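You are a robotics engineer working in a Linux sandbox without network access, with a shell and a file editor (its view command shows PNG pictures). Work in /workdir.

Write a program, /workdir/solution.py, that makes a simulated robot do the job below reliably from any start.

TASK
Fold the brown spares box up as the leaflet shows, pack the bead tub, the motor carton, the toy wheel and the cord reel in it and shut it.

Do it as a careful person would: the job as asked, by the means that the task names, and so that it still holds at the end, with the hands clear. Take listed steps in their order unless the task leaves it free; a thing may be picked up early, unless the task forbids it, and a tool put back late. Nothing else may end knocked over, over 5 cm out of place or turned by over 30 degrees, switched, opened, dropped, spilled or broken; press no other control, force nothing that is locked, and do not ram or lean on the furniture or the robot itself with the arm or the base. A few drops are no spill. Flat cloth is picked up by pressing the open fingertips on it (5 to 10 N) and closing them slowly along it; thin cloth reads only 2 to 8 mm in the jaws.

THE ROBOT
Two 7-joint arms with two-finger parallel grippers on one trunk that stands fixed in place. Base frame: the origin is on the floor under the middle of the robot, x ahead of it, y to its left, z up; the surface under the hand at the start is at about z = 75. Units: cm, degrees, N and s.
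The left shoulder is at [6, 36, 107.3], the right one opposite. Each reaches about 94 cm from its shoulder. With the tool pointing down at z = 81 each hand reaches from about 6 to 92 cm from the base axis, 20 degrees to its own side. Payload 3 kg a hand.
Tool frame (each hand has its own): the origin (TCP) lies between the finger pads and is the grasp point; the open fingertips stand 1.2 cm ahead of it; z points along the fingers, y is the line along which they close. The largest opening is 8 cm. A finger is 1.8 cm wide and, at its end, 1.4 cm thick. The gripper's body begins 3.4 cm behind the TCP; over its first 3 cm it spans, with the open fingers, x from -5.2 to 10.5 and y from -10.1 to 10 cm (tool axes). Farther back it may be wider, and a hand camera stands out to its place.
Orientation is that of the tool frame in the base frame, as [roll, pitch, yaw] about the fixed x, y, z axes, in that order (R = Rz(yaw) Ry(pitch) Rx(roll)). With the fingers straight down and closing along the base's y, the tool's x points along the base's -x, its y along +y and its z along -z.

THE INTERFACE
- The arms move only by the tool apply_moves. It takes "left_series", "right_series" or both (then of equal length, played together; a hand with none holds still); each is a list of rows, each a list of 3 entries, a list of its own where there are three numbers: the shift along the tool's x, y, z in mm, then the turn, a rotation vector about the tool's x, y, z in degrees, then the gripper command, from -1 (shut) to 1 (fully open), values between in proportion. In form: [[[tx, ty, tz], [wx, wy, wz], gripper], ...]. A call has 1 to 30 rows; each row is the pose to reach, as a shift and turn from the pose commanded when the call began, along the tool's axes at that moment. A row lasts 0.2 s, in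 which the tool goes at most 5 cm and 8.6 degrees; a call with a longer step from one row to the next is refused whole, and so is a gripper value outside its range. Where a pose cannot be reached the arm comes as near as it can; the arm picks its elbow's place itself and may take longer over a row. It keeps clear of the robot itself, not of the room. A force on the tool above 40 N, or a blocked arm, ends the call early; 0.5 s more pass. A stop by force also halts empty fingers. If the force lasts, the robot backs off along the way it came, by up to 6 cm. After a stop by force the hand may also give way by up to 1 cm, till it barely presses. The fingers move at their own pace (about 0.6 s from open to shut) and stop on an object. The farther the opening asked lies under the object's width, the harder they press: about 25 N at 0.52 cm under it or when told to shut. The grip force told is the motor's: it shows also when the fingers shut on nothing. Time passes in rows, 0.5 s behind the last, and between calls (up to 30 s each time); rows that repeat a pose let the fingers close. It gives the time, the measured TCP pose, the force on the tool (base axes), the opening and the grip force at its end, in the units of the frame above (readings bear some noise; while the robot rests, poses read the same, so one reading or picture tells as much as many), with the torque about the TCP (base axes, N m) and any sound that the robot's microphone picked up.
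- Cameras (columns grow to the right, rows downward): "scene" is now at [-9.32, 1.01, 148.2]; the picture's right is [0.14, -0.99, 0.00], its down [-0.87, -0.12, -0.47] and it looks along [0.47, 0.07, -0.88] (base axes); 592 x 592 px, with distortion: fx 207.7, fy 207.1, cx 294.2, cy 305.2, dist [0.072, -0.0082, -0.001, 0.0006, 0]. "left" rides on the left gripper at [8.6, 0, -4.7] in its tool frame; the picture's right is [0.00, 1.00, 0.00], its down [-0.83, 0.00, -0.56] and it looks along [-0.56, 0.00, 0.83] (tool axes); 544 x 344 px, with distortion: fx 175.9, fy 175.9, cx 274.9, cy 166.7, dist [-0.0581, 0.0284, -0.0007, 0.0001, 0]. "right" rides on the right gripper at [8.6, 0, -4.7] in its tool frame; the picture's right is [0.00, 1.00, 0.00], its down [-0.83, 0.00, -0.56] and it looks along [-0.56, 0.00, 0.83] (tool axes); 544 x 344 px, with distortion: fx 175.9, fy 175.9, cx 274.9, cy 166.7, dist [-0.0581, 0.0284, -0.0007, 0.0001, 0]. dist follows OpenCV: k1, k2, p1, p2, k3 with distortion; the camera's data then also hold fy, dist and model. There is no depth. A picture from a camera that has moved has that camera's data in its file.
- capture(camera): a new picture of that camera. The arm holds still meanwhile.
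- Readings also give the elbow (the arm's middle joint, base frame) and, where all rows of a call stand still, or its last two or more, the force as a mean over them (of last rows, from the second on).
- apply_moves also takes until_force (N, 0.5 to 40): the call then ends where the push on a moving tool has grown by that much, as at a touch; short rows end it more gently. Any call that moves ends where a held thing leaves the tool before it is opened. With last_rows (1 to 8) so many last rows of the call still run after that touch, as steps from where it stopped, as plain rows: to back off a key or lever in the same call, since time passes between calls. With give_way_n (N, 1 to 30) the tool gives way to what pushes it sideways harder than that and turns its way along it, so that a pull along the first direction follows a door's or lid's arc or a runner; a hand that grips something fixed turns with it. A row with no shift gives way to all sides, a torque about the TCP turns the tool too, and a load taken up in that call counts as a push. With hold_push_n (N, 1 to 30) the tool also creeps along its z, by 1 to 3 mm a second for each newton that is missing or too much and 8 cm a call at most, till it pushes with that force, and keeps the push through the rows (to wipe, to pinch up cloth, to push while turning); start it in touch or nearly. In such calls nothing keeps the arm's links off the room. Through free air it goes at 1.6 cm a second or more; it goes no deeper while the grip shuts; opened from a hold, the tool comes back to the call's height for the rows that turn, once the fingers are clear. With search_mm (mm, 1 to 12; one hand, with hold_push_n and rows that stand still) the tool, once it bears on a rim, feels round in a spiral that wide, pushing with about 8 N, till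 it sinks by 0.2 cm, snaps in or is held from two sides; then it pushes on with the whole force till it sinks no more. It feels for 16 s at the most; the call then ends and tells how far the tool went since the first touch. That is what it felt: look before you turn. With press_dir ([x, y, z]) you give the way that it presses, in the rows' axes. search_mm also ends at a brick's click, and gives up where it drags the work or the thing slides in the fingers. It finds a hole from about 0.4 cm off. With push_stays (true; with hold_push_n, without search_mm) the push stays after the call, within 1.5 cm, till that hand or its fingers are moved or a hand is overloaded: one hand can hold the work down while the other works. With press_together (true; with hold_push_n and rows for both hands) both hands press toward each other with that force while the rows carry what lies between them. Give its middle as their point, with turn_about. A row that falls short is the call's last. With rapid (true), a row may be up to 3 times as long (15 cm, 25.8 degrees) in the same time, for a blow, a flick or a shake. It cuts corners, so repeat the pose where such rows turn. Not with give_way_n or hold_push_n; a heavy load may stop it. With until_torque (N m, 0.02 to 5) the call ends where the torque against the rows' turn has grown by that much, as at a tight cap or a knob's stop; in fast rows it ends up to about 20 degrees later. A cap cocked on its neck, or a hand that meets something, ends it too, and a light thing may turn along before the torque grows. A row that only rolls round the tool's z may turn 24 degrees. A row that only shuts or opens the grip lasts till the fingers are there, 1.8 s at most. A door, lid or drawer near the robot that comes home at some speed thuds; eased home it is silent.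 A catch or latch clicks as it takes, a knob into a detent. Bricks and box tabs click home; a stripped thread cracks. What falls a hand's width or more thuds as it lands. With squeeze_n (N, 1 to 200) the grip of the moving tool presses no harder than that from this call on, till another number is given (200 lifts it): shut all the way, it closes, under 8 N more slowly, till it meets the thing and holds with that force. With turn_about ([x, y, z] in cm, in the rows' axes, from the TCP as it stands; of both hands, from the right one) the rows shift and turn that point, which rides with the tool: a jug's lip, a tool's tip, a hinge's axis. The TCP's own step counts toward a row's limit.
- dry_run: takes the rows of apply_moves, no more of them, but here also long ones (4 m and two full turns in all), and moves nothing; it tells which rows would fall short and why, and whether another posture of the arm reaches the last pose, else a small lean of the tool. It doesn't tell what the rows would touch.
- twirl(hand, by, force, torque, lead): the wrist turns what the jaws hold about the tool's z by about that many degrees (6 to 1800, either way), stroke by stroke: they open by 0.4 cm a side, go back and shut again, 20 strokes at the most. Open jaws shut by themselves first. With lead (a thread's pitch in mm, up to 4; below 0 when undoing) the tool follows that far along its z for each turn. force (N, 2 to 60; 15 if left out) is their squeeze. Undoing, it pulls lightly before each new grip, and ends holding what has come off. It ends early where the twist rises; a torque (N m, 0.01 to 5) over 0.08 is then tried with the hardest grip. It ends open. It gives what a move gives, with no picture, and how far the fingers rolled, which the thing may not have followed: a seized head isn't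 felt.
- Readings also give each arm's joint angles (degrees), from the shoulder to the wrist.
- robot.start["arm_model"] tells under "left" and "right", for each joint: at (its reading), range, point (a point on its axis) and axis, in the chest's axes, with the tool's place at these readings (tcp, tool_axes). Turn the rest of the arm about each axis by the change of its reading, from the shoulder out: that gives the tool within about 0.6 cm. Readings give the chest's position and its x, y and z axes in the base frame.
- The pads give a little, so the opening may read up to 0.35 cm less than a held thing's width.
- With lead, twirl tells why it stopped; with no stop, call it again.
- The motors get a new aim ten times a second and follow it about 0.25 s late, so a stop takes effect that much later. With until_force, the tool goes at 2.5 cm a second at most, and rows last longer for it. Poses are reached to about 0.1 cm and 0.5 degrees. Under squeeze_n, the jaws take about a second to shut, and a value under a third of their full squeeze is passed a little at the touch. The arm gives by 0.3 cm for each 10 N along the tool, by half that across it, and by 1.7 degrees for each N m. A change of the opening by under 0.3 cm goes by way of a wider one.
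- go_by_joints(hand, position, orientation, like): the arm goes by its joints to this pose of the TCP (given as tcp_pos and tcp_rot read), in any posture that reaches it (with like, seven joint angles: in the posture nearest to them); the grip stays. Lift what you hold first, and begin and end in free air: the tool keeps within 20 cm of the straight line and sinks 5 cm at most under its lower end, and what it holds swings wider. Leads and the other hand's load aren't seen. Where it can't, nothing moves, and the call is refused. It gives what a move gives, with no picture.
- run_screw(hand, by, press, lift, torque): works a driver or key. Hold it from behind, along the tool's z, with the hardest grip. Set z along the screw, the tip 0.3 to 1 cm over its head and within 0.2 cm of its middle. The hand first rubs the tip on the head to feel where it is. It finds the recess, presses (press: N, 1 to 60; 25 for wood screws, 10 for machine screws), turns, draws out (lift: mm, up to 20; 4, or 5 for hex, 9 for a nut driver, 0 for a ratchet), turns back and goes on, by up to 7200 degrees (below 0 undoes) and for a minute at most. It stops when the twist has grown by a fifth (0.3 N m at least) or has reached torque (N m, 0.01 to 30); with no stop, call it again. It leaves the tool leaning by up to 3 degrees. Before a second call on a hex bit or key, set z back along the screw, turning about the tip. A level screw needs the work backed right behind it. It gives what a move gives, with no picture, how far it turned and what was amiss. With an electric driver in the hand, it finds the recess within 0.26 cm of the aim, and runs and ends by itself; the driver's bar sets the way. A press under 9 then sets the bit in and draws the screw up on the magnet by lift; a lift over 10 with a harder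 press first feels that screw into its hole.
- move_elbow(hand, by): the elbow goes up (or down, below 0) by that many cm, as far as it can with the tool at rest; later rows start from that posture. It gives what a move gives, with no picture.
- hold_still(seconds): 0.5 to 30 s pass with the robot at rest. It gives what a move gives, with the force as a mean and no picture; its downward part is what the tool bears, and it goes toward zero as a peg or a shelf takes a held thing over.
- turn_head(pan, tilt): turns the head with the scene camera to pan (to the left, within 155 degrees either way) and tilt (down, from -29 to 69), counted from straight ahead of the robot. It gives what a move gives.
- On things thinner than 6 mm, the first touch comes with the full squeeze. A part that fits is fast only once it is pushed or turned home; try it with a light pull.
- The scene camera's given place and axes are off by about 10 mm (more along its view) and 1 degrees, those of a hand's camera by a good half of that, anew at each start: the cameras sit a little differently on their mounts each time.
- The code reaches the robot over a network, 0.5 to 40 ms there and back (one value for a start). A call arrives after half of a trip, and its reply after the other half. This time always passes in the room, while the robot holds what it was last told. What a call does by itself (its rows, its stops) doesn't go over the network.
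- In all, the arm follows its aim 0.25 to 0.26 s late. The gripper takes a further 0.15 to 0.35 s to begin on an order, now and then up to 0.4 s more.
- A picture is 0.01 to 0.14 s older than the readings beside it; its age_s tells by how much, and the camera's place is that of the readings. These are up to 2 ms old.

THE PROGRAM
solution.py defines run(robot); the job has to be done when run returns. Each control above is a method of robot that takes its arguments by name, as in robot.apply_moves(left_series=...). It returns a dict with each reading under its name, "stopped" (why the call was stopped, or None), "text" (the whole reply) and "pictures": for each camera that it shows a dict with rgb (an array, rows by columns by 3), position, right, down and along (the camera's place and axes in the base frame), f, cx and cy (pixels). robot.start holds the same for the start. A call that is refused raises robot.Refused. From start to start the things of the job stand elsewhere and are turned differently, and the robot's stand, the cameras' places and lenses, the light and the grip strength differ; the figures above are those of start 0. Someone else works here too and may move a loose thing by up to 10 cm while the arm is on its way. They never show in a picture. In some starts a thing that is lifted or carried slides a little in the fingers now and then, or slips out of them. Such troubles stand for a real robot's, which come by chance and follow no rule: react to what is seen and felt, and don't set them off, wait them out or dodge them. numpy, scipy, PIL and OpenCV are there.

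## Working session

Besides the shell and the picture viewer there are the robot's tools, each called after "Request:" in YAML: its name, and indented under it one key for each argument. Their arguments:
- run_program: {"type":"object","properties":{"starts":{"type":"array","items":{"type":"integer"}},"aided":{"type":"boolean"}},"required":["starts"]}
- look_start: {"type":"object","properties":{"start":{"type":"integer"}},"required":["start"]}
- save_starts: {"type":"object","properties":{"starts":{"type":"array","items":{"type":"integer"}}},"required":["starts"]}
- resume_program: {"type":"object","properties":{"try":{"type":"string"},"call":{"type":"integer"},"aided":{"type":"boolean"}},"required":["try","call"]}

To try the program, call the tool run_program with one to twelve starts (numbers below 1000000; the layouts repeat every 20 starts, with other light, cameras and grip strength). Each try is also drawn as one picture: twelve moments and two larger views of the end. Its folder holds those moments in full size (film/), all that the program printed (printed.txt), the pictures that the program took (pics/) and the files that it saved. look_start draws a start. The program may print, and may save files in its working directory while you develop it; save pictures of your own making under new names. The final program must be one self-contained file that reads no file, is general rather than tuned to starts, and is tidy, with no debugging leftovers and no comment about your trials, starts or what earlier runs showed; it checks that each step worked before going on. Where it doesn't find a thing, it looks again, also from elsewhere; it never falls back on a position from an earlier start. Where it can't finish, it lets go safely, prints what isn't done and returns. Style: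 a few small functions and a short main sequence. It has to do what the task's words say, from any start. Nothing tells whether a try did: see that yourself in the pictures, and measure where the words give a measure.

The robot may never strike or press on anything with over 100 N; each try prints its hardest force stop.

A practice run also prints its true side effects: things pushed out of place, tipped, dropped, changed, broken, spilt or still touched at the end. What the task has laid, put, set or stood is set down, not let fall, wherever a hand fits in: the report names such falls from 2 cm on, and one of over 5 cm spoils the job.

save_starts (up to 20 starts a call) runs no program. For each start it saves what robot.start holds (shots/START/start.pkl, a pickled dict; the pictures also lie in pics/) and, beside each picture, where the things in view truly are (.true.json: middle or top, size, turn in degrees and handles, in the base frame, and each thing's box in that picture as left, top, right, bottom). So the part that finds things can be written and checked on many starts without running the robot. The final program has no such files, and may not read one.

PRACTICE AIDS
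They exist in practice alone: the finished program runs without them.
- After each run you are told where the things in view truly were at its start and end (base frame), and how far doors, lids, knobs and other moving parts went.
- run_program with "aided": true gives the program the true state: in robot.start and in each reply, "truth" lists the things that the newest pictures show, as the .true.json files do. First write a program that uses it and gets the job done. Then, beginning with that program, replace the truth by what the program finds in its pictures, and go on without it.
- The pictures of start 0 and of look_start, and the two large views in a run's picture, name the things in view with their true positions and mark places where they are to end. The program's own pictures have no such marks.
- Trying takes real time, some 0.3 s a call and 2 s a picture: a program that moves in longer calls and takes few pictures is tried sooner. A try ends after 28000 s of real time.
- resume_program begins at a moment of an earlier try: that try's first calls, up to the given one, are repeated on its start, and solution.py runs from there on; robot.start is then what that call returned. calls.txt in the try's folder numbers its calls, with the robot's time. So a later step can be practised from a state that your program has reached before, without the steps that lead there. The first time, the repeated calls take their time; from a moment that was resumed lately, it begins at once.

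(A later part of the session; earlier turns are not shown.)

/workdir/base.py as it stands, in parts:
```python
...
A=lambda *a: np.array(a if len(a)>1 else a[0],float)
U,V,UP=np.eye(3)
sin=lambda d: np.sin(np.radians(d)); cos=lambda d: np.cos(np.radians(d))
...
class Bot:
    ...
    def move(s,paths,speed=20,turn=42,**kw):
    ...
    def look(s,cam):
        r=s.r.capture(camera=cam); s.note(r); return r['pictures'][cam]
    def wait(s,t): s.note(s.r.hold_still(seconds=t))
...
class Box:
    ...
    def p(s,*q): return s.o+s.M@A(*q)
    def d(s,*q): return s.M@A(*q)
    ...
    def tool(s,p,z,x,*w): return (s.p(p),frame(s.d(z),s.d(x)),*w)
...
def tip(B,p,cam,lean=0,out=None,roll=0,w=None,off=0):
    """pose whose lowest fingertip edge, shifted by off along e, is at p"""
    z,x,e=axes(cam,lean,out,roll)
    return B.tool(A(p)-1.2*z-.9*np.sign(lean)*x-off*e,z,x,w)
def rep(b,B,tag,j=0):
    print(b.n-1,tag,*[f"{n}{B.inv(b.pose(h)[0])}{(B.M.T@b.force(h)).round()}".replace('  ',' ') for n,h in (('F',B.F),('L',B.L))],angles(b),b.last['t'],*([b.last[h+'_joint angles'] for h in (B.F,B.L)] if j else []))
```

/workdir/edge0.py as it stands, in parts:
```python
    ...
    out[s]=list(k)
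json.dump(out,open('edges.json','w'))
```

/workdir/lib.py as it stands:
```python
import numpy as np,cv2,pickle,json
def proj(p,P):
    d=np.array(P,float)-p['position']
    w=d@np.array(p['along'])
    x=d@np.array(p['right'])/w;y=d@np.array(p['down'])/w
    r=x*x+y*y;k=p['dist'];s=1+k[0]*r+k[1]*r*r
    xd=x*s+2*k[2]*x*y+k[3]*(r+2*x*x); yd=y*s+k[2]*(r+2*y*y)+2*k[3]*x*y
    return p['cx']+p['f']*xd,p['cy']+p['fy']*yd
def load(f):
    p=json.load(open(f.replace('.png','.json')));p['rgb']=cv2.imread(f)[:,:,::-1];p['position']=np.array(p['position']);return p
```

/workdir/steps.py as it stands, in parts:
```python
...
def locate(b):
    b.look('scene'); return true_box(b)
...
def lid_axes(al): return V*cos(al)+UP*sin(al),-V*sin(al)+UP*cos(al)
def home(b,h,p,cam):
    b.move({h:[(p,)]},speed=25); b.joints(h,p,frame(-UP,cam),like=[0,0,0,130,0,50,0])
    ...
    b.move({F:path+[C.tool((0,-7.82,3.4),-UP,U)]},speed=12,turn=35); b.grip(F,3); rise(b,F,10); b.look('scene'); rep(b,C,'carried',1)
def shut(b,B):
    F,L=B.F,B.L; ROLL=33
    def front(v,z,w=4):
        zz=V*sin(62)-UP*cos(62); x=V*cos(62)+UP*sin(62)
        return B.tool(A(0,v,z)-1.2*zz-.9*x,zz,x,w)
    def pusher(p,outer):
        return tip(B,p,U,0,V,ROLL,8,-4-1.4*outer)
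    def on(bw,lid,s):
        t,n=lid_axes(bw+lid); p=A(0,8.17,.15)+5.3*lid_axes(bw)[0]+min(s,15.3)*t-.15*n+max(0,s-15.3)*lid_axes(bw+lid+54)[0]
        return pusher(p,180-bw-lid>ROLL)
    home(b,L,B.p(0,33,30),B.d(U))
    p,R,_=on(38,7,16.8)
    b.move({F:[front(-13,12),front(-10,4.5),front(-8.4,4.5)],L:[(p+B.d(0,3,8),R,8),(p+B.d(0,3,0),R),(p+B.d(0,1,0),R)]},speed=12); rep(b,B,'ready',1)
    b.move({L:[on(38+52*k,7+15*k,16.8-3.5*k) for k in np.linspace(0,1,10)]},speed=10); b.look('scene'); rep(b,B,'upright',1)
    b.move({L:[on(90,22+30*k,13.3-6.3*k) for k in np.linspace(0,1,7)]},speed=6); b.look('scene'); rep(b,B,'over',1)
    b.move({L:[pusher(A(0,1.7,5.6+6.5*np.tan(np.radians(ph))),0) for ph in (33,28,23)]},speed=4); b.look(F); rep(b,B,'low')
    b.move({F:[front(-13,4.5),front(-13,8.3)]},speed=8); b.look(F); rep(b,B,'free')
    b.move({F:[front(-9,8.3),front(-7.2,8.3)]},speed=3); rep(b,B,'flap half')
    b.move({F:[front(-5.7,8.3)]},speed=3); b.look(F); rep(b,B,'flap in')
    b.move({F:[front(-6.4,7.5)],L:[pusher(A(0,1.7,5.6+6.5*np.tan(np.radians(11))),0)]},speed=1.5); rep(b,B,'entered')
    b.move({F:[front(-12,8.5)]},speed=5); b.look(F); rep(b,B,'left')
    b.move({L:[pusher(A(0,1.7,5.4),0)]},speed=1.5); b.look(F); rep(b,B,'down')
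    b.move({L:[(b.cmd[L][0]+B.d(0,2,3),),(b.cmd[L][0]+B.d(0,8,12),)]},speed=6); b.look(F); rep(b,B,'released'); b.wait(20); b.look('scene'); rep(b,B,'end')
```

Request:
resume_program:
  try: "053_start19"
  call: 194
  aided: true

```text
start 19: the program ran to its end; ended at 458 s after 21 calls; force stops 2, the hardest at 52 N; side effects: spares flap is still touched; picture: runs/054_start19/film.png
truly, at the start (base frame, cm): brown spares box middle [43.0, 5.1, 75.1], turned 178.0 degrees; bead tub middle [36.4, 36.9, 76.3], turned -175.0 degrees; brown spares box inside top [43.0, 4.9, 75.3], turned 178.0 degrees; motor carton middle [49.3, 29.8, 76.3], turned 25.0 degrees; toy wheel middle [61.5, -30.0, 76.0], turned -68.0 degrees; cord reel middle [35.8, -35.2, 76.3], turned -31.0 degrees; brown spares box left lid wing middle [52.6, -16.7, 75.1], turned to 0.0 degrees (shut 90.0, open 0.0); brown spares box lid flap middle [42.1, -25.9, 75.1], turned to 0.0 degrees (shut 90.0, open 0.0); leaflet middle [73.6, 10.3, 88.3], turned -100.0 degrees; brown spares box left front ear middle [54.5, 15.5, 75.1], turned to -0.0 degrees (shut 90.0, open 0.0); brown spares box lid middle [42.4, -16.1, 75.1], turned to 0.0 degrees (shut 90.0, open 0.0); brown spares box inner wall middle [43.4, 21.8, 75.1], turned to -0.0 degrees (shut 90.0, open 0.0); brown spares box left back ear middle [54.0, -6.0, 75.1], turned to 0.0 degrees (shut 90.0, open 0.0); brown spares box wall top middle [43.3, 18.9, 75.1], turned to -0.0 degrees (shut 90.0, open 0.0); brown spares box front wall middle [43.3, 15.9, 75.1], turned to -0.0 degrees (shut 90.0, open 0.0); brown spares box back wall middle [42.7, -5.8, 75.1], turned to -0.0 degrees (shut 90.0, open 0.0)
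truly, at the end (base frame, cm): brown spares box middle [40.5, -0.3, 75.1], turned -180.0 degrees; bead tub middle [36.4, 36.9, 76.3], turned -175.0 degrees; toy wheel middle [61.5, -30.0, 76.0], turned -68.0 degrees; cord reel middle [35.8, -35.2, 76.3], turned -31.0 degrees; brown spares box front wall middle [40.5, 7.9, 77.8], turned to 89.7 degrees (shut 90.0, open 0.0); brown spares box wall top middle [40.5, 7.6, 80.5], turned to 75.9 degrees (shut 90.0, open 0.0); brown spares box inner wall middle [40.5, 7.2, 78.0], turned to 103.1 degrees (shut 90.0, open 0.0); brown spares box lid middle [40.6, -3.0, 85.3], turned to 56.0 degrees (shut 90.0, open 0.0); brown spares box lid flap middle [40.5, 5.0, 89.5], turned to 55.9 degrees (shut 90.0, open 0.0); brown spares box right lid wing middle [32.8, -1.5, 84.0], turned to 103.4 degrees (shut 90.0, open 0.0); brown spares box left lid wing middle [48.4, -1.4, 83.9], turned to 100.7 degrees (shut 90.0, open 0.0); brown spares box right side middle [32.0, -0.3, 77.8], turned to 91.4 degrees (shut 90.0, open 0.0); brown spares box back wall middle [40.6, -8.7, 77.8], turned to 84.7 degrees (shut 90.0, open 0.0); leaflet middle [73.6, 10.3, 88.3], turned -100.0 degrees
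truly, parts that move: brown spares box left lid wing turns from 90 (shut) to 0 (open) degrees: 0 at the start, 0 to 172 on the way, 100.7 at the end; brown spares box lid flap turns from 90 (shut) to 0 (open) degrees: 0 at the start, 0 to 71 on the way, 55.9 at the end; brown spares box left front ear turns from 90 (shut) to 0 (open) degrees: -0 at the start, -0 to -0 on the way, -0 at the end; brown spares box lid turns from 90 (shut) to 0 (open) degrees: 0 at the start, 0 to 60.7 on the way, 56 at the end; brown spares box inner wall turns from 90 (shut) to 0 (open) degrees: -0 at the start, -0 to 103.1 on the way, 103.1 at the end; brown spares box left back ear turns from 90 (shut) to 0 (open) degrees: 0 at the start, 0 to 89.4 on the way, 89.4 at the end; brown spares box wall top turns from 90 (shut) to 0 (open) degrees: -0 at the start, -0 to 77.6 on the way, 75.9 at the end; brown spares box front wall turns from 90 (shut) to 0 (open) degrees: -0 at the start, -0 to 90 on the way, 89.7 at the end
1 start F[-13.3 19.3 12.9][-1. 0. 0.] L[15.5 17.2 12.9][ 0. -1. -0.] BW=38 FL=53 LBE=88 LID=7 LS=89 LW=101 RBE=88 RS=89 RW=104 WT=78 box[34.2,-0.1,75.1],-86,0 415.6
13 carried F[ 0.1 -7.8 13.4][ 0. 0. -0.] L[-0. 30. 30.][ 0. -1. 0.] BW=38 FL=53 LBE=88 LID=7 LS=89 LW=100 RBE=88 RS=89 RW=103 box[40.1,0.0,75.1],-180,0 443.0 [-49.8, -55.9, 92.9, 142.8, 69.8, 61.7, -6.4] [5.4, -35.6, 4.4, 155.6, 3.0, 59.9, 7.5]
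16 ready F[-0. -9.9 4.3][ 1. -0. -1.] L[ 0. 27.9 19.6][0. 1. 0.] BW=38 FL=71 LBE=88 LID=9 LS=89 LW=100 RBE=88 RS=89 RW=103 box[40.1,0.1,75.2],-179,0 448.7 [-99.5, -41.6, 124.6, 149.5, 118.7, 89.0, 20.7] [-4.1, -15.8, 30.4, 154.8, -26.4, 56.3, 42.6]
18 upright F[-0. -9.9 4.3][-0. 0. -0.] L[-0.  7.2 21.9][-0. -0. 3.] BW=60 FL=54 FW=90 IW=103 LBE=88 LID=61 LS=89 LW=100 RS=89 RW=103 WT=76 box[40.2,-0.1,75.1],-179,0 453.0 [-99.4, -41.6, 124.6, 149.4, 118.7, 88.9, 20.8] [6.4, 6.5, 43.0, 127.2, -25.5, 76.1, 62.7]
  STOP 19 stopped in row 7 (right hand): the force on the tool passed its limit at 52 N (the reading
20 over F[-0.1 -9.9 4.3][-1. 1. -1.] L[-0.1 6.1 19.5][-1. 0. -0.] BW=76 FL=54 FW=90 IW=103 LBE=89 LID=51 LS=92 LW=101 RS=92 RW=104 WT=76 box[40.4,0.0,75.2],-179,0 455.0 [-99.5, -41.6, 124.5, 149.4, 118.7, 89.0, 20.8] [7.2, 10.0, 42.5, 127.3, -27.2, 72.6, 65.0]
  STOP 21 stopped in row 8 (right hand): the force on the tool passed its limit at 49 N (the reading
aborted
```

```bash
cd /workdir; python -c "
import cv2
im=cv2.imread('runs/054_start19/film.png'); print(im.shape)"; ls runs/054_start19/film runs/054_start19/pics; tail -9 runs/054_start19/calls.txt
```

```text
(1000, 1280, 3)
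runs/054_start19/film:
00_375s.png
01_395s.png
02_395s.png
03_416s.png
04_432s.png
05_432s.png
06_443s.png
07_443s.png
08_453s.png
09_455s.png
10_455s.png
11_458s.png

runs/054_start19/pics:
239_right.json
239_right.png
240_scene.json
240_scene.png
246_scene.json
246_scene.png
252_scene.json
252_scene.png
257_scene.json
257_scene.png
259_scene.json
259_scene.png
207 443.0 s capture
208 443.8 s apply_moves
209 444.5 s go_by_joints
210 448.7 s apply_moves
211 453.0 s apply_moves
212 453.0 s capture
213 455.0 s apply_moves
214 455.0 s capture
215 457.7 s apply_moves
```

View /workdir/runs/054_start19/film.png

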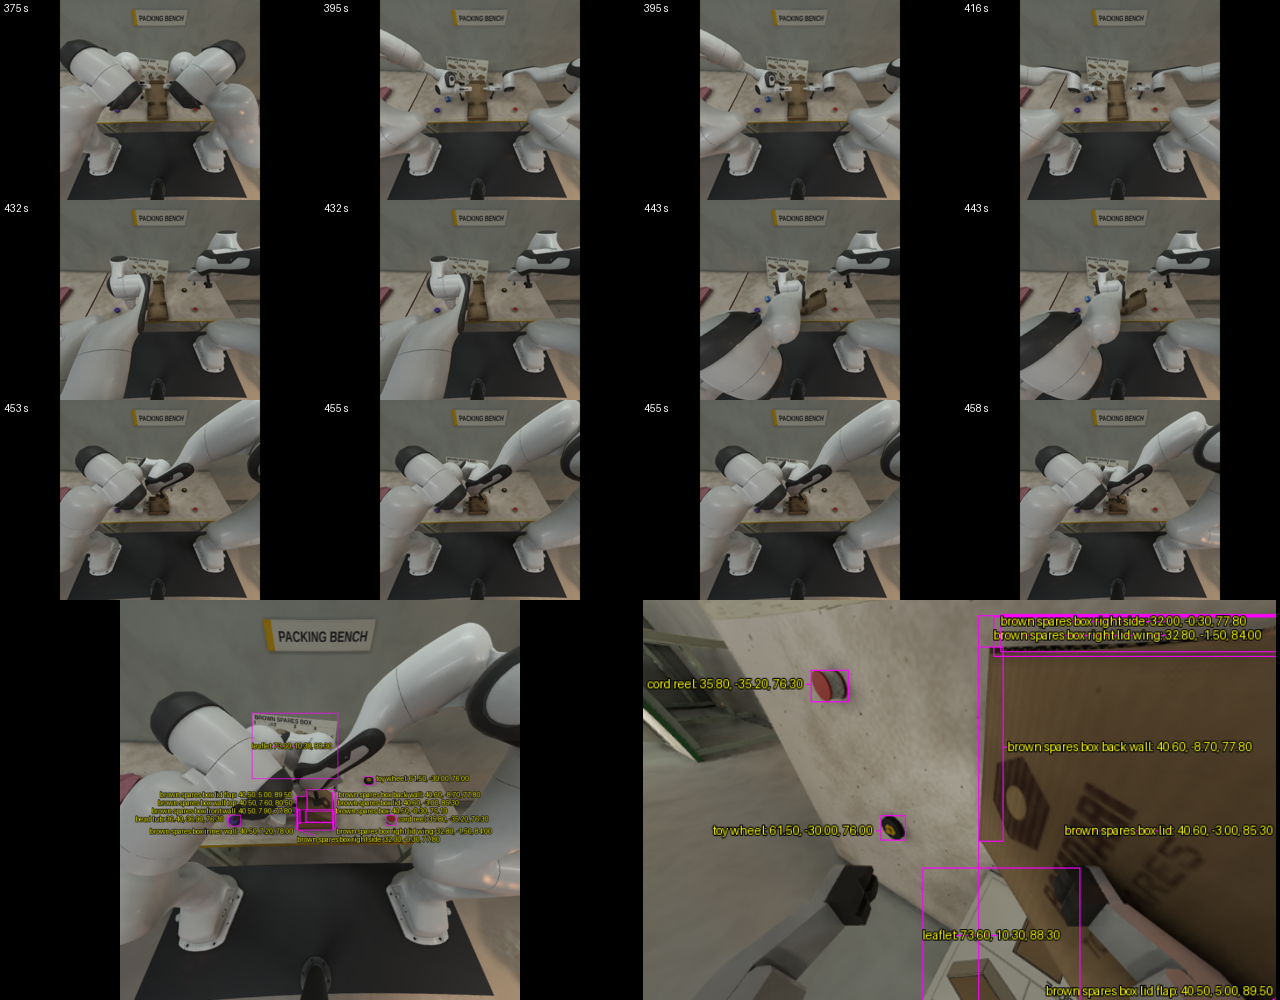

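```bash
cd /workdir; python - <<'E'
s=open('steps.py').read()
s=s[:s.index('def shut')]
s+='''def shut(b,B):
    F,L=B.F,B.L
    def front(v,z,w=4):
        zz=V*sin(62)-UP*cos(62); x=V*cos(62)+UP*sin(62)
        return B.tool(A(0,v,z)-1.2*zz-.9*x,zz,x,w)
    def pusher(v,z,roll=45,outer=1): return tip(B,(0,v,z),U,0,V,roll,8,-4-1.4*outer)
    def on(ph,s):
        t,n=lid_axes(180-ph); p=A(0,8.17,5.45)+s*t-.15*n; roll=np.clip(ph,33,45)
        return pusher(p[1],p[2],roll,ph>45)
    low=lambda ph: pusher(1.7,5.6+6.5*np.tan(np.radians(ph)),33,0)
    home(b,F,B.p(0,-18,25),B.d(V)); home(b,L,B.p(0,33,25),B.d(U))
    b.move({F:[front(-13,12),front(-10,4.5),front(-8.4,4.5)],L:[pusher(30,18),pusher(28,9),pusher(26,9)]},speed=12); rep(b,B,'ready',1)
    b.move({L:[pusher(12,9)]},speed=8); b.look('scene'); rep(b,B,'upright',1)
    b.move({L:[pusher(9,9.6),on(70,4.8)]},speed=5,until_force=20); b.look('scene'); rep(b,B,'wall up',1)
    b.move({L:[on(60,5.4),on(52,5.9),on(46,6.2)]},speed=5,until_force=20); b.look(F); rep(b,B,'over',1)
    b.move({L:[on(44,5.6),on(38,6.4),on(33,7),low(28),low(23)]},speed=4,until_force=20); b.look(F); rep(b,B,'low')
    b.move({F:[front(-13,4.5),front(-13,8.3)]},speed=8); b.look(F); rep(b,B,'free')
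    b.move({F:[front(-9,8.3),front(-7.2,8.3)]},speed=3); rep(b,B,'flap half')
    b.move({F:[front(-5.7,8.3)]},speed=3); b.look(F); rep(b,B,'flap in')
    b.move({F:[front(-6.4,7.5)],L:[low(11)]},speed=1.5); rep(b,B,'entered')
    b.move({F:[front(-12,8.5)]},speed=5); b.look(F); rep(b,B,'left')
    b.move({L:[low(-1.5)]},speed=1.5); b.look(F); rep(b,B,'down')
    b.move({L:[(b.cmd[L][0]+B.d(0,2,3),),(b.cmd[L][0]+B.d(0,8,12),)]},speed=6); b.look(F); rep(b,B,'released'); b.wait(20); b.look('scene'); rep(b,B,'end')
'''
open('steps.py','w').write(s)
E
cat > m.py <<'E'
def main(robot):
    b=Bot(robot); b.allow=1; b.side=1; B=locate(b); rep(b,B,'start')
    shut(b,B)
E
cat base.py steps.py m.py > solution.py
```

```text
(no output)
```

Request:
resume_program:
  try: "054_start19"
  call: 207
  aided: true

```text
start 19: the program ran to its end; ended at 459 s after 15 calls; force stops 0; side effects: none; picture: runs/055_start19/film.png
truly, at the start (base frame, cm): brown spares box middle [43.0, 5.1, 75.1], turned 178.0 degrees; bead tub middle [36.4, 36.9, 76.3], turned -175.0 degrees; brown spares box inside top [43.0, 4.9, 75.3], turned 178.0 degrees; motor carton middle [49.3, 29.8, 76.3], turned 25.0 degrees; toy wheel middle [61.5, -30.0, 76.0], turned -68.0 degrees; cord reel middle [35.8, -35.2, 76.3], turned -31.0 degrees; brown spares box left lid wing middle [52.6, -16.7, 75.1], turned to 0.0 degrees (shut 90.0, open 0.0); brown spares box lid flap middle [42.1, -25.9, 75.1], turned to 0.0 degrees (shut 90.0, open 0.0); leaflet middle [73.6, 10.3, 88.3], turned -100.0 degrees; brown spares box left front ear middle [54.5, 15.5, 75.1], turned to -0.0 degrees (shut 90.0, open 0.0); brown spares box lid middle [42.4, -16.1, 75.1], turned to 0.0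 degrees (shut 90.0, open 0.0); brown spares box inner wall middle [43.4, 21.8, 75.1], turned to -0.0 degrees (shut 90.0, open 0.0); brown spares box left back ear middle [54.0, -6.0, 75.1], turned to 0.0 degrees (shut 90.0, open 0.0); brown spares box wall top middle [43.3, 18.9, 75.1], turned to -0.0 degrees (shut 90.0, open 0.0); brown spares box front wall middle [43.3, 15.9, 75.1], turned to -0.0 degrees (shut 90.0, open 0.0); brown spares box back wall middle [42.7, -5.8, 75.1], turned to -0.0 degrees (shut 90.0, open 0.0)
truly, at the end (base frame, cm): brown spares box middle [39.9, 0.0, 75.1], turned 180.0 degrees; bead tub middle [36.4, 36.9, 76.3], turned -175.0 degrees; brown spares box inside top [39.9, -0.1, 75.3], turned 180.0 degrees; toy wheel middle [61.5, -30.0, 76.0], turned -68.0 degrees; cord reel middle [35.8, -35.2, 76.3], turned -31.0 degrees; brown spares box front wall middle [40.0, 8.2, 77.8], turned to 89.7 degrees (shut 90.0, open 0.0); brown spares box wall top middle [40.0, 7.9, 80.5], turned to 75.0 degrees (shut 90.0, open 0.0); brown spares box inner wall middle [40.0, 7.5, 78.0], turned to 104.0 degrees (shut 90.0, open 0.0); brown spares box left side middle [48.6, 0.0, 77.8], turned to 88.7 degrees (shut 90.0, open 0.0); brown spares box left back ear middle [45.7, -7.9, 77.9], turned to 87.8 degrees (shut 90.0, open 0.0); brown spares box right side middle [31.2, 0.0, 77.8], turned to 88.7 degrees (shut 90.0, open 0.0); brown spares box right back ear middle [34.1, -7.9, 77.9], turned to 87.5 degrees (shut 90.0, open 0.0); brown spares box back wall middle [39.9, -10.8, 75.5], turned to 7.6 degrees (shut 90.0, open 0.0); brown spares box lid middle [39.9, -20.7, 78.0], turned to 8.9 degrees (shut 90.0, open 0.0); brown spares box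 left lid wing middle [47.7, -20.5, 80.0], turned to 100.5 degrees (shut 90.0, open 0.0); brown spares box right lid wing middle [32.2, -20.5, 80.0], turned to 103.3 degrees (shut 90.0, open 0.0)
truly, parts that move: brown spares box left lid wing turns from 90 (shut) to 0 (open) degrees: 0 at the start, 0 to 100.8 on the way, 100.5 at the end; brown spares box lid flap turns from 90 (shut) to 0 (open) degrees: 0 at the start, 0 to 126.1 on the way, 67 at the end; brown spares box left front ear turns from 90 (shut) to 0 (open) degrees: -0 at the start, -0 to -0 on the way, -0 at the end; brown spares box lid turns from 90 (shut) to 0 (open) degrees: 0 at the start, 0 to 9.7 on the way, 8.9 at the end; brown spares box inner wall turns from 90 (shut) to 0 (open) degrees: -0 at the start, -0 to 104 on the way, 104 at the end; brown spares box left back ear turns from 90 (shut) to 0 (open) degrees: 0 at the start, 0 to 88.1 on the way, 87.8 at the end; brown spares box wall top turns from 90 (shut) to 0 (open) degrees: -0 at the start, -0 to 77.5 on the way, 75 at the end; brown spares box front wall turns from 90 (shut) to 0 (open) degrees: -0 at the start, -0 to 89.8 on the way, 89.7 at the end
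1 start F[ 0.1 -7.8 13.3][-0. -0. 0.] L[ 0.1 30. 30. ][-0. -0. -0.] BW=38 FL=53 LBE=88 LID=7 LS=89 LW=100 RBE=88 RS=89 RW=103 box[40.1,0.0,75.1],-180,0 443.0
6 ready F[ 0. -10.  4.2][-1. -4. 2.] L[ 0. 29.1 13.6][-1. 5. 2.] BW=19 FL=126 LBE=88 LID=10 LS=89 LW=100 RBE=88 RS=89 RW=103 box[40.0,0.3,75.4],-180,2 451.9 [-96.8, -44.1, 122.4, 149.8, 120.1, 91.3, 22.1] [-9.3, 1.2, 37.5, 150.9, -45.3, 63.0, 62.5]
8 upright F[ 0.1 -9.9 4.3][ 0. 0. -0.] L[ 0. 15. 13.7][ 0. 0. -1.] BW=7 FL=67 IW=104 LBE=88 LID=9 LS=89 LW=100 RBE=88 RS=89 RW=103 WT=75 box[39.9,0.1,75.2],180,1 454.3 [-96.6, -44.1, 122.4, 149.8, 120.1, 91.2, 22.1] [2.7, 16.6, 42.3, 133.3, -40.6, 77.6, 72.3]
10 wall up F[ 0. -9.9 4.3][ 0. -0. 0.] L[ 0.  9.7 14.6][-0. 0. 1.] BW=8 FL=67 IW=104 LBE=88 LID=9 LS=89 LW=100 RBE=88 RS=89 RW=103 WT=75 box[39.9,0.0,75.1],180,0 457.0 [-96.6, -44.1, 122.4, 149.8, 120.1, 91.2, 22.1] [6.8, 22.5, 44.1, 124.9, -39.8, 84.1, 75.0]
  off by right 1.37 0.2 [8.4, 23.9, 43.9, 122.5, -39.6, 85.6, 75.5] 
right hand would fall short: row 1 (row 1: the arm would meet the other arm; short by 1.4 cm and 0.0 degrees; no clear posture reaches the last pose from here; it does with the tool turned by [0.0, 11.0, -11.0] degrees about the base axes)
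13 over F[ 0. -9.9 4.3][1. 0. 0.] L[-0.  8.3 14.8][-0. -0. -0.] BW=8 FW=90 IW=104 LBE=88 LID=9 LS=89 LW=100 RBE=88 RS=89 RW=103 WT=75 box[39.9,0.0,75.1],180,0 458.3 [-96.6, -44.1, 122.4, 149.8, 120.1, 91.2, 22.1] [8.4, 23.9, 43.9, 122.5, -39.6, 85.6, 75.5]
  off by right 5.1 12.0 [8.4, 23.9, 44.0, 122.5, -39.6, 85.6, 75.5] 
every row is in reach
aborted
```

```bash
cd /workdir; sed -i 's/return tip(B,(0,v,z),U,0,V,roll,8,-4-1.4\*outer)/return tip(B,(0,v,z),U,0,V,-roll,8,-4-1.4*outer)/' steps.py; sed -i 's/home(b,L,B.p(0,33,25),B.d(U))$/home(b,L,B.p(0,36,25),B.d(U))/' steps.py; cat base.py steps.py m.py > solution.py
```

```text
(no output)
```

Request:
resume_program:
  try: "054_start19"
  call: 207
  aided: true

```text
start 19: the program ran to its end; ended at 496 s after 28 calls; force stops 0; side effects: none; picture: runs/056_start19/film.png
truly, at the start (base frame, cm): brown spares box middle [43.0, 5.1, 75.1], turned 178.0 degrees; bead tub middle [36.4, 36.9, 76.3], turned -175.0 degrees; brown spares box inside top [43.0, 4.9, 75.3], turned 178.0 degrees; motor carton middle [49.3, 29.8, 76.3], turned 25.0 degrees; toy wheel middle [61.5, -30.0, 76.0], turned -68.0 degrees; cord reel middle [35.8, -35.2, 76.3], turned -31.0 degrees; brown spares box left lid wing middle [52.6, -16.7, 75.1], turned to 0.0 degrees (shut 90.0, open 0.0); brown spares box lid flap middle [42.1, -25.9, 75.1], turned to 0.0 degrees (shut 90.0, open 0.0); leaflet middle [73.6, 10.3, 88.3], turned -100.0 degrees; brown spares box left front ear middle [54.5, 15.5, 75.1], turned to -0.0 degrees (shut 90.0, open 0.0); brown spares box lid middle [42.4, -16.1, 75.1], turned to 0.0 degrees (shut 90.0, open 0.0); brown spares box inner wall middle [43.4, 21.8, 75.1],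 turned to -0.0 degrees (shut 90.0, open 0.0); brown spares box left back ear middle [54.0, -6.0, 75.1], turned to 0.0 degrees (shut 90.0, open 0.0); brown spares box wall top middle [43.3, 18.9, 75.1], turned to -0.0 degrees (shut 90.0, open 0.0); brown spares box front wall middle [43.3, 15.9, 75.1], turned to -0.0 degrees (shut 90.0, open 0.0); brown spares box back wall middle [42.7, -5.8, 75.1], turned to -0.0 degrees (shut 90.0, open 0.0)
truly, at the end (base frame, cm): brown spares box middle [40.1, 2.6, 75.1], turned -180.0 degrees; bead tub middle [36.4, 36.9, 76.3], turned -175.0 degrees; brown spares box inside top [40.1, 2.5, 75.3], turned -180.0 degrees; toy wheel middle [61.5, -30.0, 76.0], turned -68.0 degrees; cord reel middle [35.8, -35.2, 76.3], turned -31.0 degrees; brown spares box wall top middle [40.1, 10.5, 80.5], turned to 75.5 degrees (shut 90.0, open 0.0); brown spares box front wall middle [40.1, 10.8, 77.8], turned to 89.7 degrees (shut 90.0, open 0.0); brown spares box inner wall middle [40.1, 10.1, 78.0], turned to 103.5 degrees (shut 90.0, open 0.0); brown spares box lid middle [40.1, -8.4, 86.7], turned to 46.9 degrees (shut 90.0, open 0.0); brown spares box lid flap middle [40.1, -6.3, 96.1], turned to 33.8 degrees (shut 90.0, open 0.0); brown spares box left lid wing middle [47.9, -6.4, 86.9], turned to 99.9 degrees (shut 90.0, open 0.0); brown spares box right lid wing middle [32.3, -6.4, 86.9], turned to 102.8 degrees (shut 90.0, open 0.0); brown spares box left side middle [48.8, 2.6, 77.8], turned to 89.0 degrees (shut 90.0, open 0.0); brown spares box right side middle [31.4, 2.6, 77.8], turned to 89.0 degrees (shut 90.0, open 0.0); brown spares box back wall middle [40.1, -7.3, 77.1], turned to 48.1 degrees (shut 90.0, open 0.0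); brown spares box left back ear middle [45.8, -5.3, 77.9], turned to 88.3 degrees (shut 90.0, open 0.0)
truly, parts that move: brown spares box left lid wing turns from 90 (shut) to 0 (open) degrees: 0 at the start, 0 to 100.5 on the way, 99.9 at the end; brown spares box lid flap turns from 90 (shut) to 0 (open) degrees: 0 at the start, 0 to 87.2 on the way, 33.8 at the end; brown spares box left front ear turns from 90 (shut) to 0 (open) degrees: -0 at the start, -0 to 89.6 on the way, 89.6 at the end; brown spares box lid turns from 90 (shut) to 0 (open) degrees: 0 at the start, 0 to 88.6 on the way, 46.9 at the end; brown spares box inner wall turns from 90 (shut) to 0 (open) degrees: -0 at the start, -0 to 103.5 on the way, 103.5 at the end; brown spares box left back ear turns from 90 (shut) to 0 (open) degrees: 0 at the start, 0 to 89.6 on the way, 88.3 at the end; brown spares box wall top turns from 90 (shut) to 0 (open) degrees: -0 at the start, -0 to 76 on the way, 75.5 at the end; brown spares box front wall turns from 90 (shut) to 0 (open) degrees: -0 at the start, -0 to 89.7 on the way, 89.7 at the end

6 ready F[ 0. -9.9 4.2][0. 0. 0.] L[-0. 30.6 6. ][-1. 0. -0.] FL=53 FW=90 IW=103 LFE=90 LID=7 LS=89 RFE=90 RS=89 RW=103 WT=76 box[40.1,0.0,75.1],-180,0 452.0 [-96.9, -44.1, 122.6, 149.7, 120.3, 91.4, 21.8] [21.2, 12.3, -26.6, 154.6, 74.2, 52.9, -72.6]
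8 upright F[ 0. -9.8 4.2][-0. -1. -1.] L[ 0. 16.7 6.1][0. 1. 1.] BW=42 FW=90 IW=103 LBE=88 LFE=90 LID=51 RBE=88 RFE=90 RW=103 WT=76 box[40.1,0.0,75.1],180,0 454.3 [-96.7, -44.0, 122.6, 149.8, 120.4, 91.2, 21.9] [31.9, 12.4, -13.0, 153.0, 94.0, 44.5, -68.3]
10 wall up F[ 0. -9.9 4.2][ 1. -1. -1.] L[ 0. 11.4 7. ][-1. 0. 0.] BW=71 FW=90 IW=103 LBE=88 LFE=90 LID=55 LW=100 RBE=88 RFE=90 WT=76 box[40.0,-0.1,75.4],180,1 457.1 [-96.7, -44.0, 122.5, 149.8, 120.4, 91.2, 21.8] [35.8, 12.3, -8.5, 150.3, 99.1, 41.0, -64.8]
12 over F[ 0. -9.9 4.3][-1. -1. -0.] L[0. 8.7 7.1][-0. 1. 0.] BW=83 FW=90 IW=103 LBE=89 LFE=90 LID=56 LW=100 RBE=89 RFE=90 WT=76 box[40.0,0.0,75.1],180,0 458.8 [-96.7, -44.0, 122.5, 149.8, 120.4, 91.2, 21.8] [37.6, 13.4, -6.4, 148.3, 101.9, 39.3, -63.6]
14 low F[ 0. -9.8 4.2][1. 0. 1.] L[-0.  5.8 7.2][0. 0. 1.] BW=89 FL=53 FW=90 IW=104 LBE=90 LFE=90 LID=68 RBE=90 RFE=90 WT=76 box[40.0,0.0,75.1],180,0 461.0
16 free F[ 0. -14.5  8. ][-0. 0. 0.] L[-0.  5.8 7.2][-1. 1. 1.] BW=89 FL=53 FW=90 IW=104 LBE=90 LID=68 LW=100 RBE=90 RW=103 WT=76 box[40.0,0.0,75.1],180,0 462.8
17 flap half F[-0. -8.8 8. ][-0. -3. -2.] L[-0.1 5.9 7.5][1. 4. 6.] BW=89 FL=66 FW=90 IW=104 LBE=90 LFE=90 LID=66 RBE=90 RFE=90 WT=76 box[40.0,0.0,75.1],180,0 465.4
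19 flap in F[-0. -7.4 7.9][-1. -4. -6.] L[-0.1 6.  7.8][ 4. 7. 14.] BW=90 FL=87 FW=90 IW=104 LBE=90 LFE=90 LID=61 RBE=90 RFE=90 WT=76 box[40.0,0.0,75.1],-180,0 466.5
20 entered F[-0. -8.2 7.1][-3. -8. -8.] L[-0.1 6.  7. ][ 8. 10. 33.] BW=85 FL=72 FW=90 IW=104 LBE=89 LFE=90 LID=71 RBE=89 RFE=90 WT=76 box[40.1,0.0,75.1],-180,0 468.1
22 left F[ -0. -13.4  8.3][0. 0. 1.] L[-0.  5.8 5.7][0. 2. 2.] BW=88 FL=34 FW=90 IW=104 LBE=90 LFE=90 LID=81 LW=100 RBE=90 WT=76 box[40.0,-0.1,75.1],-180,0 469.8
24 down F[ -0. -13.4  8.3][ 0. 0. -0.] L[-0.1 5.7 4.7][-0. 1. 11.] BW=89 FL=24 FW=90 IW=104 LBE=90 LID=89 LW=100 RBE=90 RW=103 WT=76 box[40.1,0.0,75.1],-180,0 471.4
26 released F[ -0. -13.4  8.3][-0. 0. -1.] L[-0.1 13.7 16.3][-0. 0. 0.] FL=34 FW=90 IW=104 LFE=90 LID=47 LS=89 LW=100 RFE=90 RW=103 WT=76 box[40.1,2.6,75.1],-180,0 475.5
28 end F[ -0. -13.4  8.3][-1. 0. 1.] L[-0. 13.7 16.3][ 0. -0. -0.] FL=34 FW=90 IW=104 LFE=90 LID=47 LS=89 LW=100 RFE=90 RW=103 WT=76 box[40.1,2.6,75.1],-180,0 496.1
```

```bash
cd /workdir; python - <<'E'
s=open('steps.py').read()
s=s.replace("b.move({F:[front(-13,4.5),front(-13,8.3)]},speed=8)","b.move({F:[front(-12,4.5),front(-12,11)]},speed=8)")
s=s.replace("b.move({F:[front(-9,8.3),front(-7.2,8.3)]},speed=3)","b.move({F:[front(-8.5,11),front(-7.2,10)]},speed=3)")
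s=s.replace("b.move({F:[front(-5.7,8.3)]},speed=3)","b.move({F:[front(-6.4,9.1),front(-5.8,8.6)]},speed=3)")
s=s.replace("b.move({F:[front(-6.4,7.5)],L:[low(11)]},speed=1.5)","b.move({F:[front(-6.4,7.6)],L:[low(11)]},speed=1.5)")
open('steps.py','w').write(s)
E
cat base.py steps.py m.py > solution.py
```

```text
(no output)
```

Request:
resume_program:
  try: "054_start19"
  call: 207
  aided: true

```text
start 19: the program ran to its end; ended at 496 s after 28 calls; force stops 0; side effects: none; picture: runs/057_start19/film.png
truly, at the start (base frame, cm): brown spares box middle [43.0, 5.1, 75.1], turned 178.0 degrees; bead tub middle [36.4, 36.9, 76.3], turned -175.0 degrees; brown spares box inside top [43.0, 4.9, 75.3], turned 178.0 degrees; motor carton middle [49.3, 29.8, 76.3], turned 25.0 degrees; toy wheel middle [61.5, -30.0, 76.0], turned -68.0 degrees; cord reel middle [35.8, -35.2, 76.3], turned -31.0 degrees; brown spares box left lid wing middle [52.6, -16.7, 75.1], turned to 0.0 degrees (shut 90.0, open 0.0); brown spares box lid flap middle [42.1, -25.9, 75.1], turned to 0.0 degrees (shut 90.0, open 0.0); leaflet middle [73.6, 10.3, 88.3], turned -100.0 degrees; brown spares box left front ear middle [54.5, 15.5, 75.1], turned to -0.0 degrees (shut 90.0, open 0.0); brown spares box lid middle [42.4, -16.1, 75.1], turned to 0.0 degrees (shut 90.0, open 0.0); brown spares box inner wall middle [43.4, 21.8, 75.1], turned to -0.0 degrees (shut 90.0, open 0.0); brown spares box left back ear middle [54.0, -6.0, 75.1], turned to 0.0 degrees (shut 90.0, open 0.0); brown spares box wall top middle [43.3, 18.9, 75.1], turned to -0.0 degrees (shut 90.0, open 0.0); brown spares box front wall middle [43.3, 15.9, 75.1], turned to -0.0 degrees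 (shut 90.0, open 0.0); brown spares box back wall middle [42.7, -5.8, 75.1], turned to -0.0 degrees (shut 90.0, open 0.0)
truly, at the end (base frame, cm): bead tub middle [36.4, 36.9, 76.3], turned -175.0 degrees; motor carton middle [49.3, 29.8, 76.3], turned 25.0 degrees; toy wheel middle [61.5, -30.0, 76.0], turned -68.0 degrees; cord reel middle [35.8, -35.2, 76.3], turned -31.0 degrees; brown spares box wall top middle [39.9, 7.8, 80.5], turned to 75.5 degrees (shut 90.0, open 0.0); brown spares box front wall middle [39.9, 8.1, 77.8], turned to 89.7 degrees (shut 90.0, open 0.0); brown spares box inner wall middle [39.9, 7.4, 78.0], turned to 103.5 degrees (shut 90.0, open 0.0); brown spares box lid flap middle [39.9, 7.0, 78.0], turned to 86.8 degrees (shut 90.0, open 0.0); brown spares box right front ear middle [34.2, 7.8, 77.8], turned to 89.6 degrees (shut 90.0, open 0.0); brown spares box back wall middle [39.9, -8.3, 77.8], turned to 87.7 degrees (shut 90.0, open 0.0); brown spares box lid middle [39.9, -0.8, 80.3], turned to 93.0 degrees (shut 90.0, open 0.0); brown spares box right back ear middle [34.2, -7.9, 77.8], turned to 89.8 degrees (shut 90.0, open 0.0); brown spares box left lid wing middle [47.8, -0.5, 78.3], turned to 100.1 degrees (shut 90.0, open 0.0); brown spares box right lid wing middle [32.2, -0.4, 78.4], turned to 102.8 degrees (shut 90.0, open 0.0); brown spares box left side middle [48.6, -0.1, 77.8], turned to 89.4 degrees (shut 90.0, open 0.0); brown spares box right side middle [31.3, 0.0, 77.8], turned to 89.4 degrees (shut 90.0, open 0.0)
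truly, parts that move: brown spares box left lid wing turns from 90 (shut) to 0 (open) degrees: 0 at the start, 0 to 100.5 on the way, 100.1 at the end; brown spares box lid flap turns from 90 (shut) to 0 (open) degrees: 0 at the start, 0 to 108.4 on the way, 86.8 at the end; brown spares box left front ear turns from 90 (shut) to 0 (open) degrees: -0 at the start, -0 to 89.6 on the way, 89.6 at the end; brown spares box lid turns from 90 (shut) to 0 (open) degrees: 0 at the start, 0 to 93 on the way, 93 at the end; brown spares box inner wall turns from 90 (shut) to 0 (open) degrees: -0 at the start, -0 to 103.5 on the way, 103.5 at the end; brown spares box left back ear turns from 90 (shut) to 0 (open) degrees: 0 at the start, 0 to 89.8 on the way, 89.8 at the end; brown spares box wall top turns from 90 (shut) to 0 (open) degrees: -0 at the start, -0 to 76 on the way, 75.5 at the end; brown spares box front wall turns from 90 (shut) to 0 (open) degrees: -0 at the start, -0 to 89.7 on the way, 89.7 at the end
80,0 443.0
6 ready F[ 0. -9.9 4.2][0. 0. 1.] L[-0. 30.7 6. ][0. 1. 0.] FL=53 FW=90 IW=103 LFE=90 LID=7 LS=89 RFE=90 RS=89 RW=103 WT=76 box[40.1,0.0,75.1],-180,0 452.0 [-96.5, -44.1, 122.4, 149.8, 120.2, 91.1, 22.2] [20.4, 12.4, -26.1, 154.5, 74.0, 53.0, -72.5]
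8 upright F[ 0. -9.8 4.2][ 0. 0. -1.] L[-0. 16.7 6. ][0. 1. 1.] BW=40 FW=90 IW=103 LBE=88 LFE=90 LID=53 LW=100 RBE=88 RFE=90 WT=76 box[40.0,0.0,75.1],180,0 454.3 [-96.5, -44.1, 122.4, 149.8, 120.3, 91.1, 22.2] [31.2, 12.6, -12.4, 152.8, 94.0, 44.6, -68.3]
10 wall up F[ 0. -9.9 4.2][ 1. -1. -1.] L[ 0. 11.4 7. ][-1. 1. 0.] BW=70 FW=90 IW=103 LBE=88 LFE=90 LID=56 LW=100 RBE=88 RFE=90 WT=76 box[40.0,-0.1,75.4],180,2 457.1 [-96.5, -44.1, 122.4, 149.7, 120.2, 91.1, 22.2] [35.1, 12.3, -7.9, 150.4, 99.0, 41.0, -64.7]
12 over F[ 0. -9.8 4.2][-0. -2. -0.] L[0. 8.7 7.1][-1. 1. 0.] BW=82 FW=90 IW=103 LBE=89 LFE=90 LID=57 LW=100 RBE=89 RFE=90 WT=76 box[40.0,0.0,75.1],180,0 458.8 [-96.5, -44.1, 122.4, 149.8, 120.2, 91.1, 22.2] [36.9, 13.4, -5.8, 148.3, 101.8, 39.4, -63.6]
14 low F[ 0. -9.8 4.2][0. 1. 0.] L[-0.1 5.8 7.2][-0. 1. 2.] BW=88 FL=53 FW=90 IW=104 LBE=89 LFE=90 LID=69 RBE=89 RFE=90 WT=76 box[40.0,0.0,75.1],180,0 461.0
16 free F[ 0. -13.5 10.7][ 0. -0. -0.] L[-0.1 5.8 7.2][-0. 1. 1.] BW=87 FL=53 FW=90 IW=104 LBE=89 LID=70 LW=100 RBE=89 RW=103 WT=76 box[40.0,0.0,75.1],180,0 463.2
17 flap half F[ 0. -8.8 9.8][ 1. -0. 0.] L[-0.1 5.8 7.2][ 1. 2. -0.] BW=86 FL=74 FW=90 IW=104 LBE=89 LFE=90 LID=71 RBE=89 RFE=90 WT=76 box[40.0,0.0,75.1],180,0 465.6
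19 flap in F[-0. -7.5 8.4][ 1. -4. 1.] L[-0.1 5.9 7.2][-1. 3. 0.] BW=86 FL=108 FW=90 IW=104 LBE=89 LFE=90 LID=74 RBE=89 RFE=90 WT=76 box[40.0,-0.1,75.1],180,0 467.1
20 entered F[ 0. -8.1 7.3][ 0. -3. -2.] L[-0.1 5.9 6.1][ 0. 3. 10.] BW=86 FL=99 FW=90 IW=104 LBE=89 LFE=90 LID=79 RBE=89 RFE=90 WT=76 box[40.0,-0.1,75.2],180,0 468.7
22 left F[ 0.1 -13.4  8.3][-1. -0. 0.] L[-0.  5.8 5.8][0. 0. 3.] BW=87 FL=93 FW=90 IW=104 LBE=89 LFE=90 LID=81 LW=100 RBE=89 WT=76 box[39.9,0.0,75.1],180,0 470.4
24 down F[ 0. -13.4  8.3][-0. 0. -1.] L[-0.  5.7 4.3][0. 0. 2.] BW=88 FL=87 FW=90 IW=104 LBE=90 LID=93 LW=100 RBE=90 RW=103 WT=76 box[39.9,0.0,75.1],180,0 472.0
26 released F[ 0. -13.4  8.3][-0. 0. 0.] L[ 0. 13.8 16.2][-1. 0. 0.] BW=88 FL=87 FW=90 IW=104 LBE=90 LFE=90 LID=93 RBE=90 RFE=90 WT=76 box[39.9,0.0,75.1],180,0 475.5
28 end F[ 0. -13.4  8.3][ 0. -0. -0.] L[ 0. 13.8 16.2][-0. -1. 0.] BW=88 FL=87 FW=90 IW=104 LBE=90 LFE=90 LID=93 RBE=90 RFE=90 WT=76 box[39.9,0.0,75.1],180,0 496.1
```

```bash
cd /workdir; python - <<'E'
import cv2,numpy as np,json,glob
ims=[]
for s in range(20):
    im=cv2.imread(glob.glob(f'shots/{s}/pics/*right.png')[0])[::-1,::-1].copy()
    im=cv2.resize(im,(380,240),interpolation=cv2.INTER_AREA); cv2.putText(im,str(s),(3,18),0,.6,(0,255,255),2); ims.append(im)
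cv2.imwrite('v/a.png',np.vstack([np.hstack(ims[i:i+4]) for i in range(0,20,4)]))
print(open('edges.json').read()[:1500])
print(open('edge0.py').read())
for s in range(20):
    T={}
    for f in glob.glob(f'shots/{s}/pics/*.true.json'):
        for t in json.load(open(f))['things']: T[t['name']]=t
    b=T['brown spares box']; print(s,b['centre'],b['yaw'],b.get('size'),[ (n,T[n]['centre'][:2]) for n in T if 'spares' not in n])
E
```

```text
{"0": [-0.008196285189126268, 30.94187223888293], "1": [-0.005594055374593005, 42.74783794788266], "2": [0.011975680784754215, 25.58047820977872], "3": [-0.0018882602545970866, 34.85048090523331], "4": [-0.011771792019238168, 40.43658182471982], "5": [0.018546706860161633, 35.75910341991195], "6": [-0.009603841536614399, 37.13839615846331], "7": [-0.008323089175655033, 43.34022139988768], "8": [-0.011285193482731598, 34.73346069157871], "9": [-0.006521879367809689, 41.2985506934737], "10": [0.015546928156893647, 32.97573344006397], "11": [0.006975364401560022, 36.594731677273565], "12": [-0.015760961810466455, 28.699578500707183], "13": [0.017671068427370536, 43.59767106842724], "14": [-0.02016864002423545, 36.48025296003629], "15": [-0.006799519807922985, 34.549200480192006], "16": [0.022290516206482126, 43.35429051620635], "17": [0.010330298796309992, 32.80959393902571], "18": [-0.00787280822294309, 44.085436156763485], "19": [0.00640816326530615, 24.871428571428538]}
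from lib import *
out={}
for s in range(20):
    p=load(f'shots/{s}/pics/000_scene.png')
    T={t['name']:t for t in json.load(open(f'shots/{s}/pics/000_scene.true.json'))['things']}
    xs=np.arange(15,100,.2); ys=np.arange(-50,50,.2)
    X,Y=np.meshgrid(xs,ys,indexing='ij'); P=np.stack([X,Y,X*0+75],-1)
    u,v=proj(p,P); im=cv2.remap(np.ascontiguousarray(p['rgb']),u.astype('f4'),v.astype('f4'),cv2.INTER_LINEAR).astype(float)
    ye=(im[...,0]+im[...,1])/2-im[...,2]; ye=ye/(im.sum(-1)/3+10)
    br=im[...,2]
    pts=[]
    for j in range(0,len(ys),10):
        i=np.argmax(ye[:200,j])
        if ye[i,j]>.6:
            g=np.diff(br[i:i+15,j]); pts.append((ys[j],xs[i+np.argmax(g)]+.1))
    pts=np.array(pts); k=np.polyfit(*pts.T,1)
    for _ in range(4):
        m=abs(np.polyval(k,pts[:,0])-pts[:,1])<max(.4,np.median(abs(np.polyval(k,pts[:,0])-pts[:,1]))*2); k=np.polyfit(*pts[m].T,1)
    L=T.get('leaflet',{}).get('centre',[0,0])
    print(s,'edge x %.1f slope %.1f'%(k[1],np.degrees(k[0])),m.sum(),'box',T['brown spares box']['centre'][:2],'leaflet',L[:2],'d %.1f'%(L[0]-k[1]),T.get('leaflet',{}).get('yaw'))
    out[s]=list(k)
json.dump(out,open('edges.json','w'))

0 [47.1, 7.1, 75.1] -147.0 [17.3, 16.3, 0.3] [('bead tub', [51.7, 43.5]), ('motor carton', [50.9, 32.9]), ('toy wheel', [58.0, -34.1]), ('cord reel', [36.0, -24.1])]
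1 [58.5, 2.8, 75.1] -167.0 [17.3, 16.3, 0.3] [('bead tub', [57.1, 37.4]), ('motor carton', [52.3, 29.3]), ('toy wheel', [57.1, -35.9]), ('cord reel', [44.0, -15.3])]
2 [46.9, 4.8, 75.1] -170.0 [17.3, 16.3, 0.3] [('bead tub', [47.3, 42.4]), ('motor carton', [33.0, 35.8]), ('toy wheel', [36.8, -35.6]), ('cord reel', [55.2, -36.5]), ('leaflet', [74.2, 9.6])]
3 [51.9, 2.8, 75.1] -168.0 [17.3, 16.3, 0.3] [('bead tub', [42.1, 30.0]), ('motor carton', [64.4, 30.9]), ('toy wheel', [42.1, -33.9]), ('cord reel', [56.6, -47.5]), ('leaflet', [87.5, -3.0])]
4 [57.9, -7.1, 75.1] 162.0 [17.3, 16.3, 0.3] [('bead tub', [66.2, 34.3]), ('motor carton', [59.7, 22.5]), ('toy wheel', [57.2, -47.2]), ('cord reel', [71.8, -30.8])]
5 [49.7, -3.9, 75.1] -162.0 [17.3, 16.3, 0.3] [('bead tub', [48.1, 18.6]), ('motor carton', [46.7, 26.1]), ('toy wheel', [49.6, -47.7]), ('cord reel', [43.7, -38.6])]
6 [54.5, -4.3, 75.1] 1.0 [17.3, 16.3, 0.3] [('bead tub', [41.4, 32.3]), ('motor carton', [52.9, 41.8]), ('toy wheel', [65.0, -50.5]), ('cord reel', [43.4, -37.8])]
7 [66.9, 10.7, 75.1] 151.0 [17.3, 16.3, 0.3] [('bead tub', [56.2, 40.5]), ('motor carton', [68.2, 35.6]), ('toy wheel', [68.1, -34.4]), ('cord reel', [73.5, -24.9])]
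8 [50.3, -0.7, 75.1] -162.0 [17.3, 16.3, 0.3] [('bead tub', [47.4, 36.8]), ('motor carton', [53.0, 29.0]), ('toy wheel', [63.1, -49.3]), ('cord reel', [61.7, -37.5])]
9 [54.7, -4.1, 75.1] -19.0 [17.3, 16.3, 0.3] [('bead tub', [78.2, 32.5]), ('motor carton', [58.6, 34.1]), ('toy wheel', [63.2, -55.3]), ('cord reel', [53.5, -43.9])]
10 [58.1, 2.8, 75.1] -171.0 [17.3, 16.3, 0.3] [('bead tub', [45.7, 29.4]), ('motor carton', [57.0, 36.4]), ('toy wheel', [44.3, -29.3]), ('cord reel', [62.5, -39.3])]
11 [55.9, -7.4, 75.1] -18.0 [17.3, 16.3, 0.3] [('bead tub', [55.6, 40.2]), ('motor carton', [46.1, 26.1]), ('toy wheel', [49.9, -43.4]), ('cord reel', [39.4, -24.0])]
12 [49.7, 8.2, 75.1] 175.0 [17.3, 16.3, 0.3] [('bead tub', [48.4, 40.5]), ('motor carton', [35.8, 42.0]), ('toy wheel', [44.5, -33.2]), ('cord reel', [37.2, -27.4]), ('leaflet', [79.8, -4.1])]
13 [64.6, 3.9, 75.1] -164.0 [17.3, 16.3, 0.3] [('bead tub', [60.3, 41.7]), ('motor carton', [68.7, 37.8]), ('toy wheel', [70.2, -40.2]), ('cord reel', [52.7, -32.7])]
14 [53.2, 8.8, 75.1] 134.0 [17.3, 16.3, 0.3] [('bead tub', [43.8, 41.8]), ('motor carton', [52.9, 38.1]), ('toy wheel', [41.3, -27.0]), ('cord reel', [63.8, -29.6])]
15 [56.1, -0.8, 75.1] -12.0 [17.3, 16.3, 0.3] [('bead tub', [44.3, 35.6]), ('motor carton', [63.3, 41.2]), ('toy wheel', [55.9, -28.9]), ('cord reel', [65.1, -25.2])]
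16 [63.4, 2.2, 75.1] 167.0 [17.3, 16.3, 0.3] [('bead tub', [49.9, 24.6]), ('motor carton', [78.3, 31.5]), ('toy wheel', [70.5, -42.5]), ('cord reel', [60.6, -36.2])]
17 [45.9, 17.2, 75.1] 169.0 [17.3, 16.3, 0.3] [('bead tub', [35.6, 41.0]), ('motor carton', [50.2, 48.0]), ('toy wheel', [42.5, -40.7]), ('cord reel', [45.4, -24.4]), ('leaflet', [77.3, 9.5])]
18 [62.2, 15.9, 75.1] 132.0 [17.3, 16.3, 0.3] [('bead tub', [64.9, 44.4]), ('motor carton', [55.4, 48.5]), ('toy wheel', [60.1, -25.3]), ('cord reel', [51.5, -35.2])]
19 [43.0, 5.1, 75.1] 178.0 [17.3, 16.3, 0.3] [('bead tub', [36.4, 36.9]), ('motor carton', [49.3, 29.8]), ('toy wheel', [61.5, -30.0]), ('cord reel', [35.8, -35.2]), ('leaflet', [73.6, 10.3])]
```

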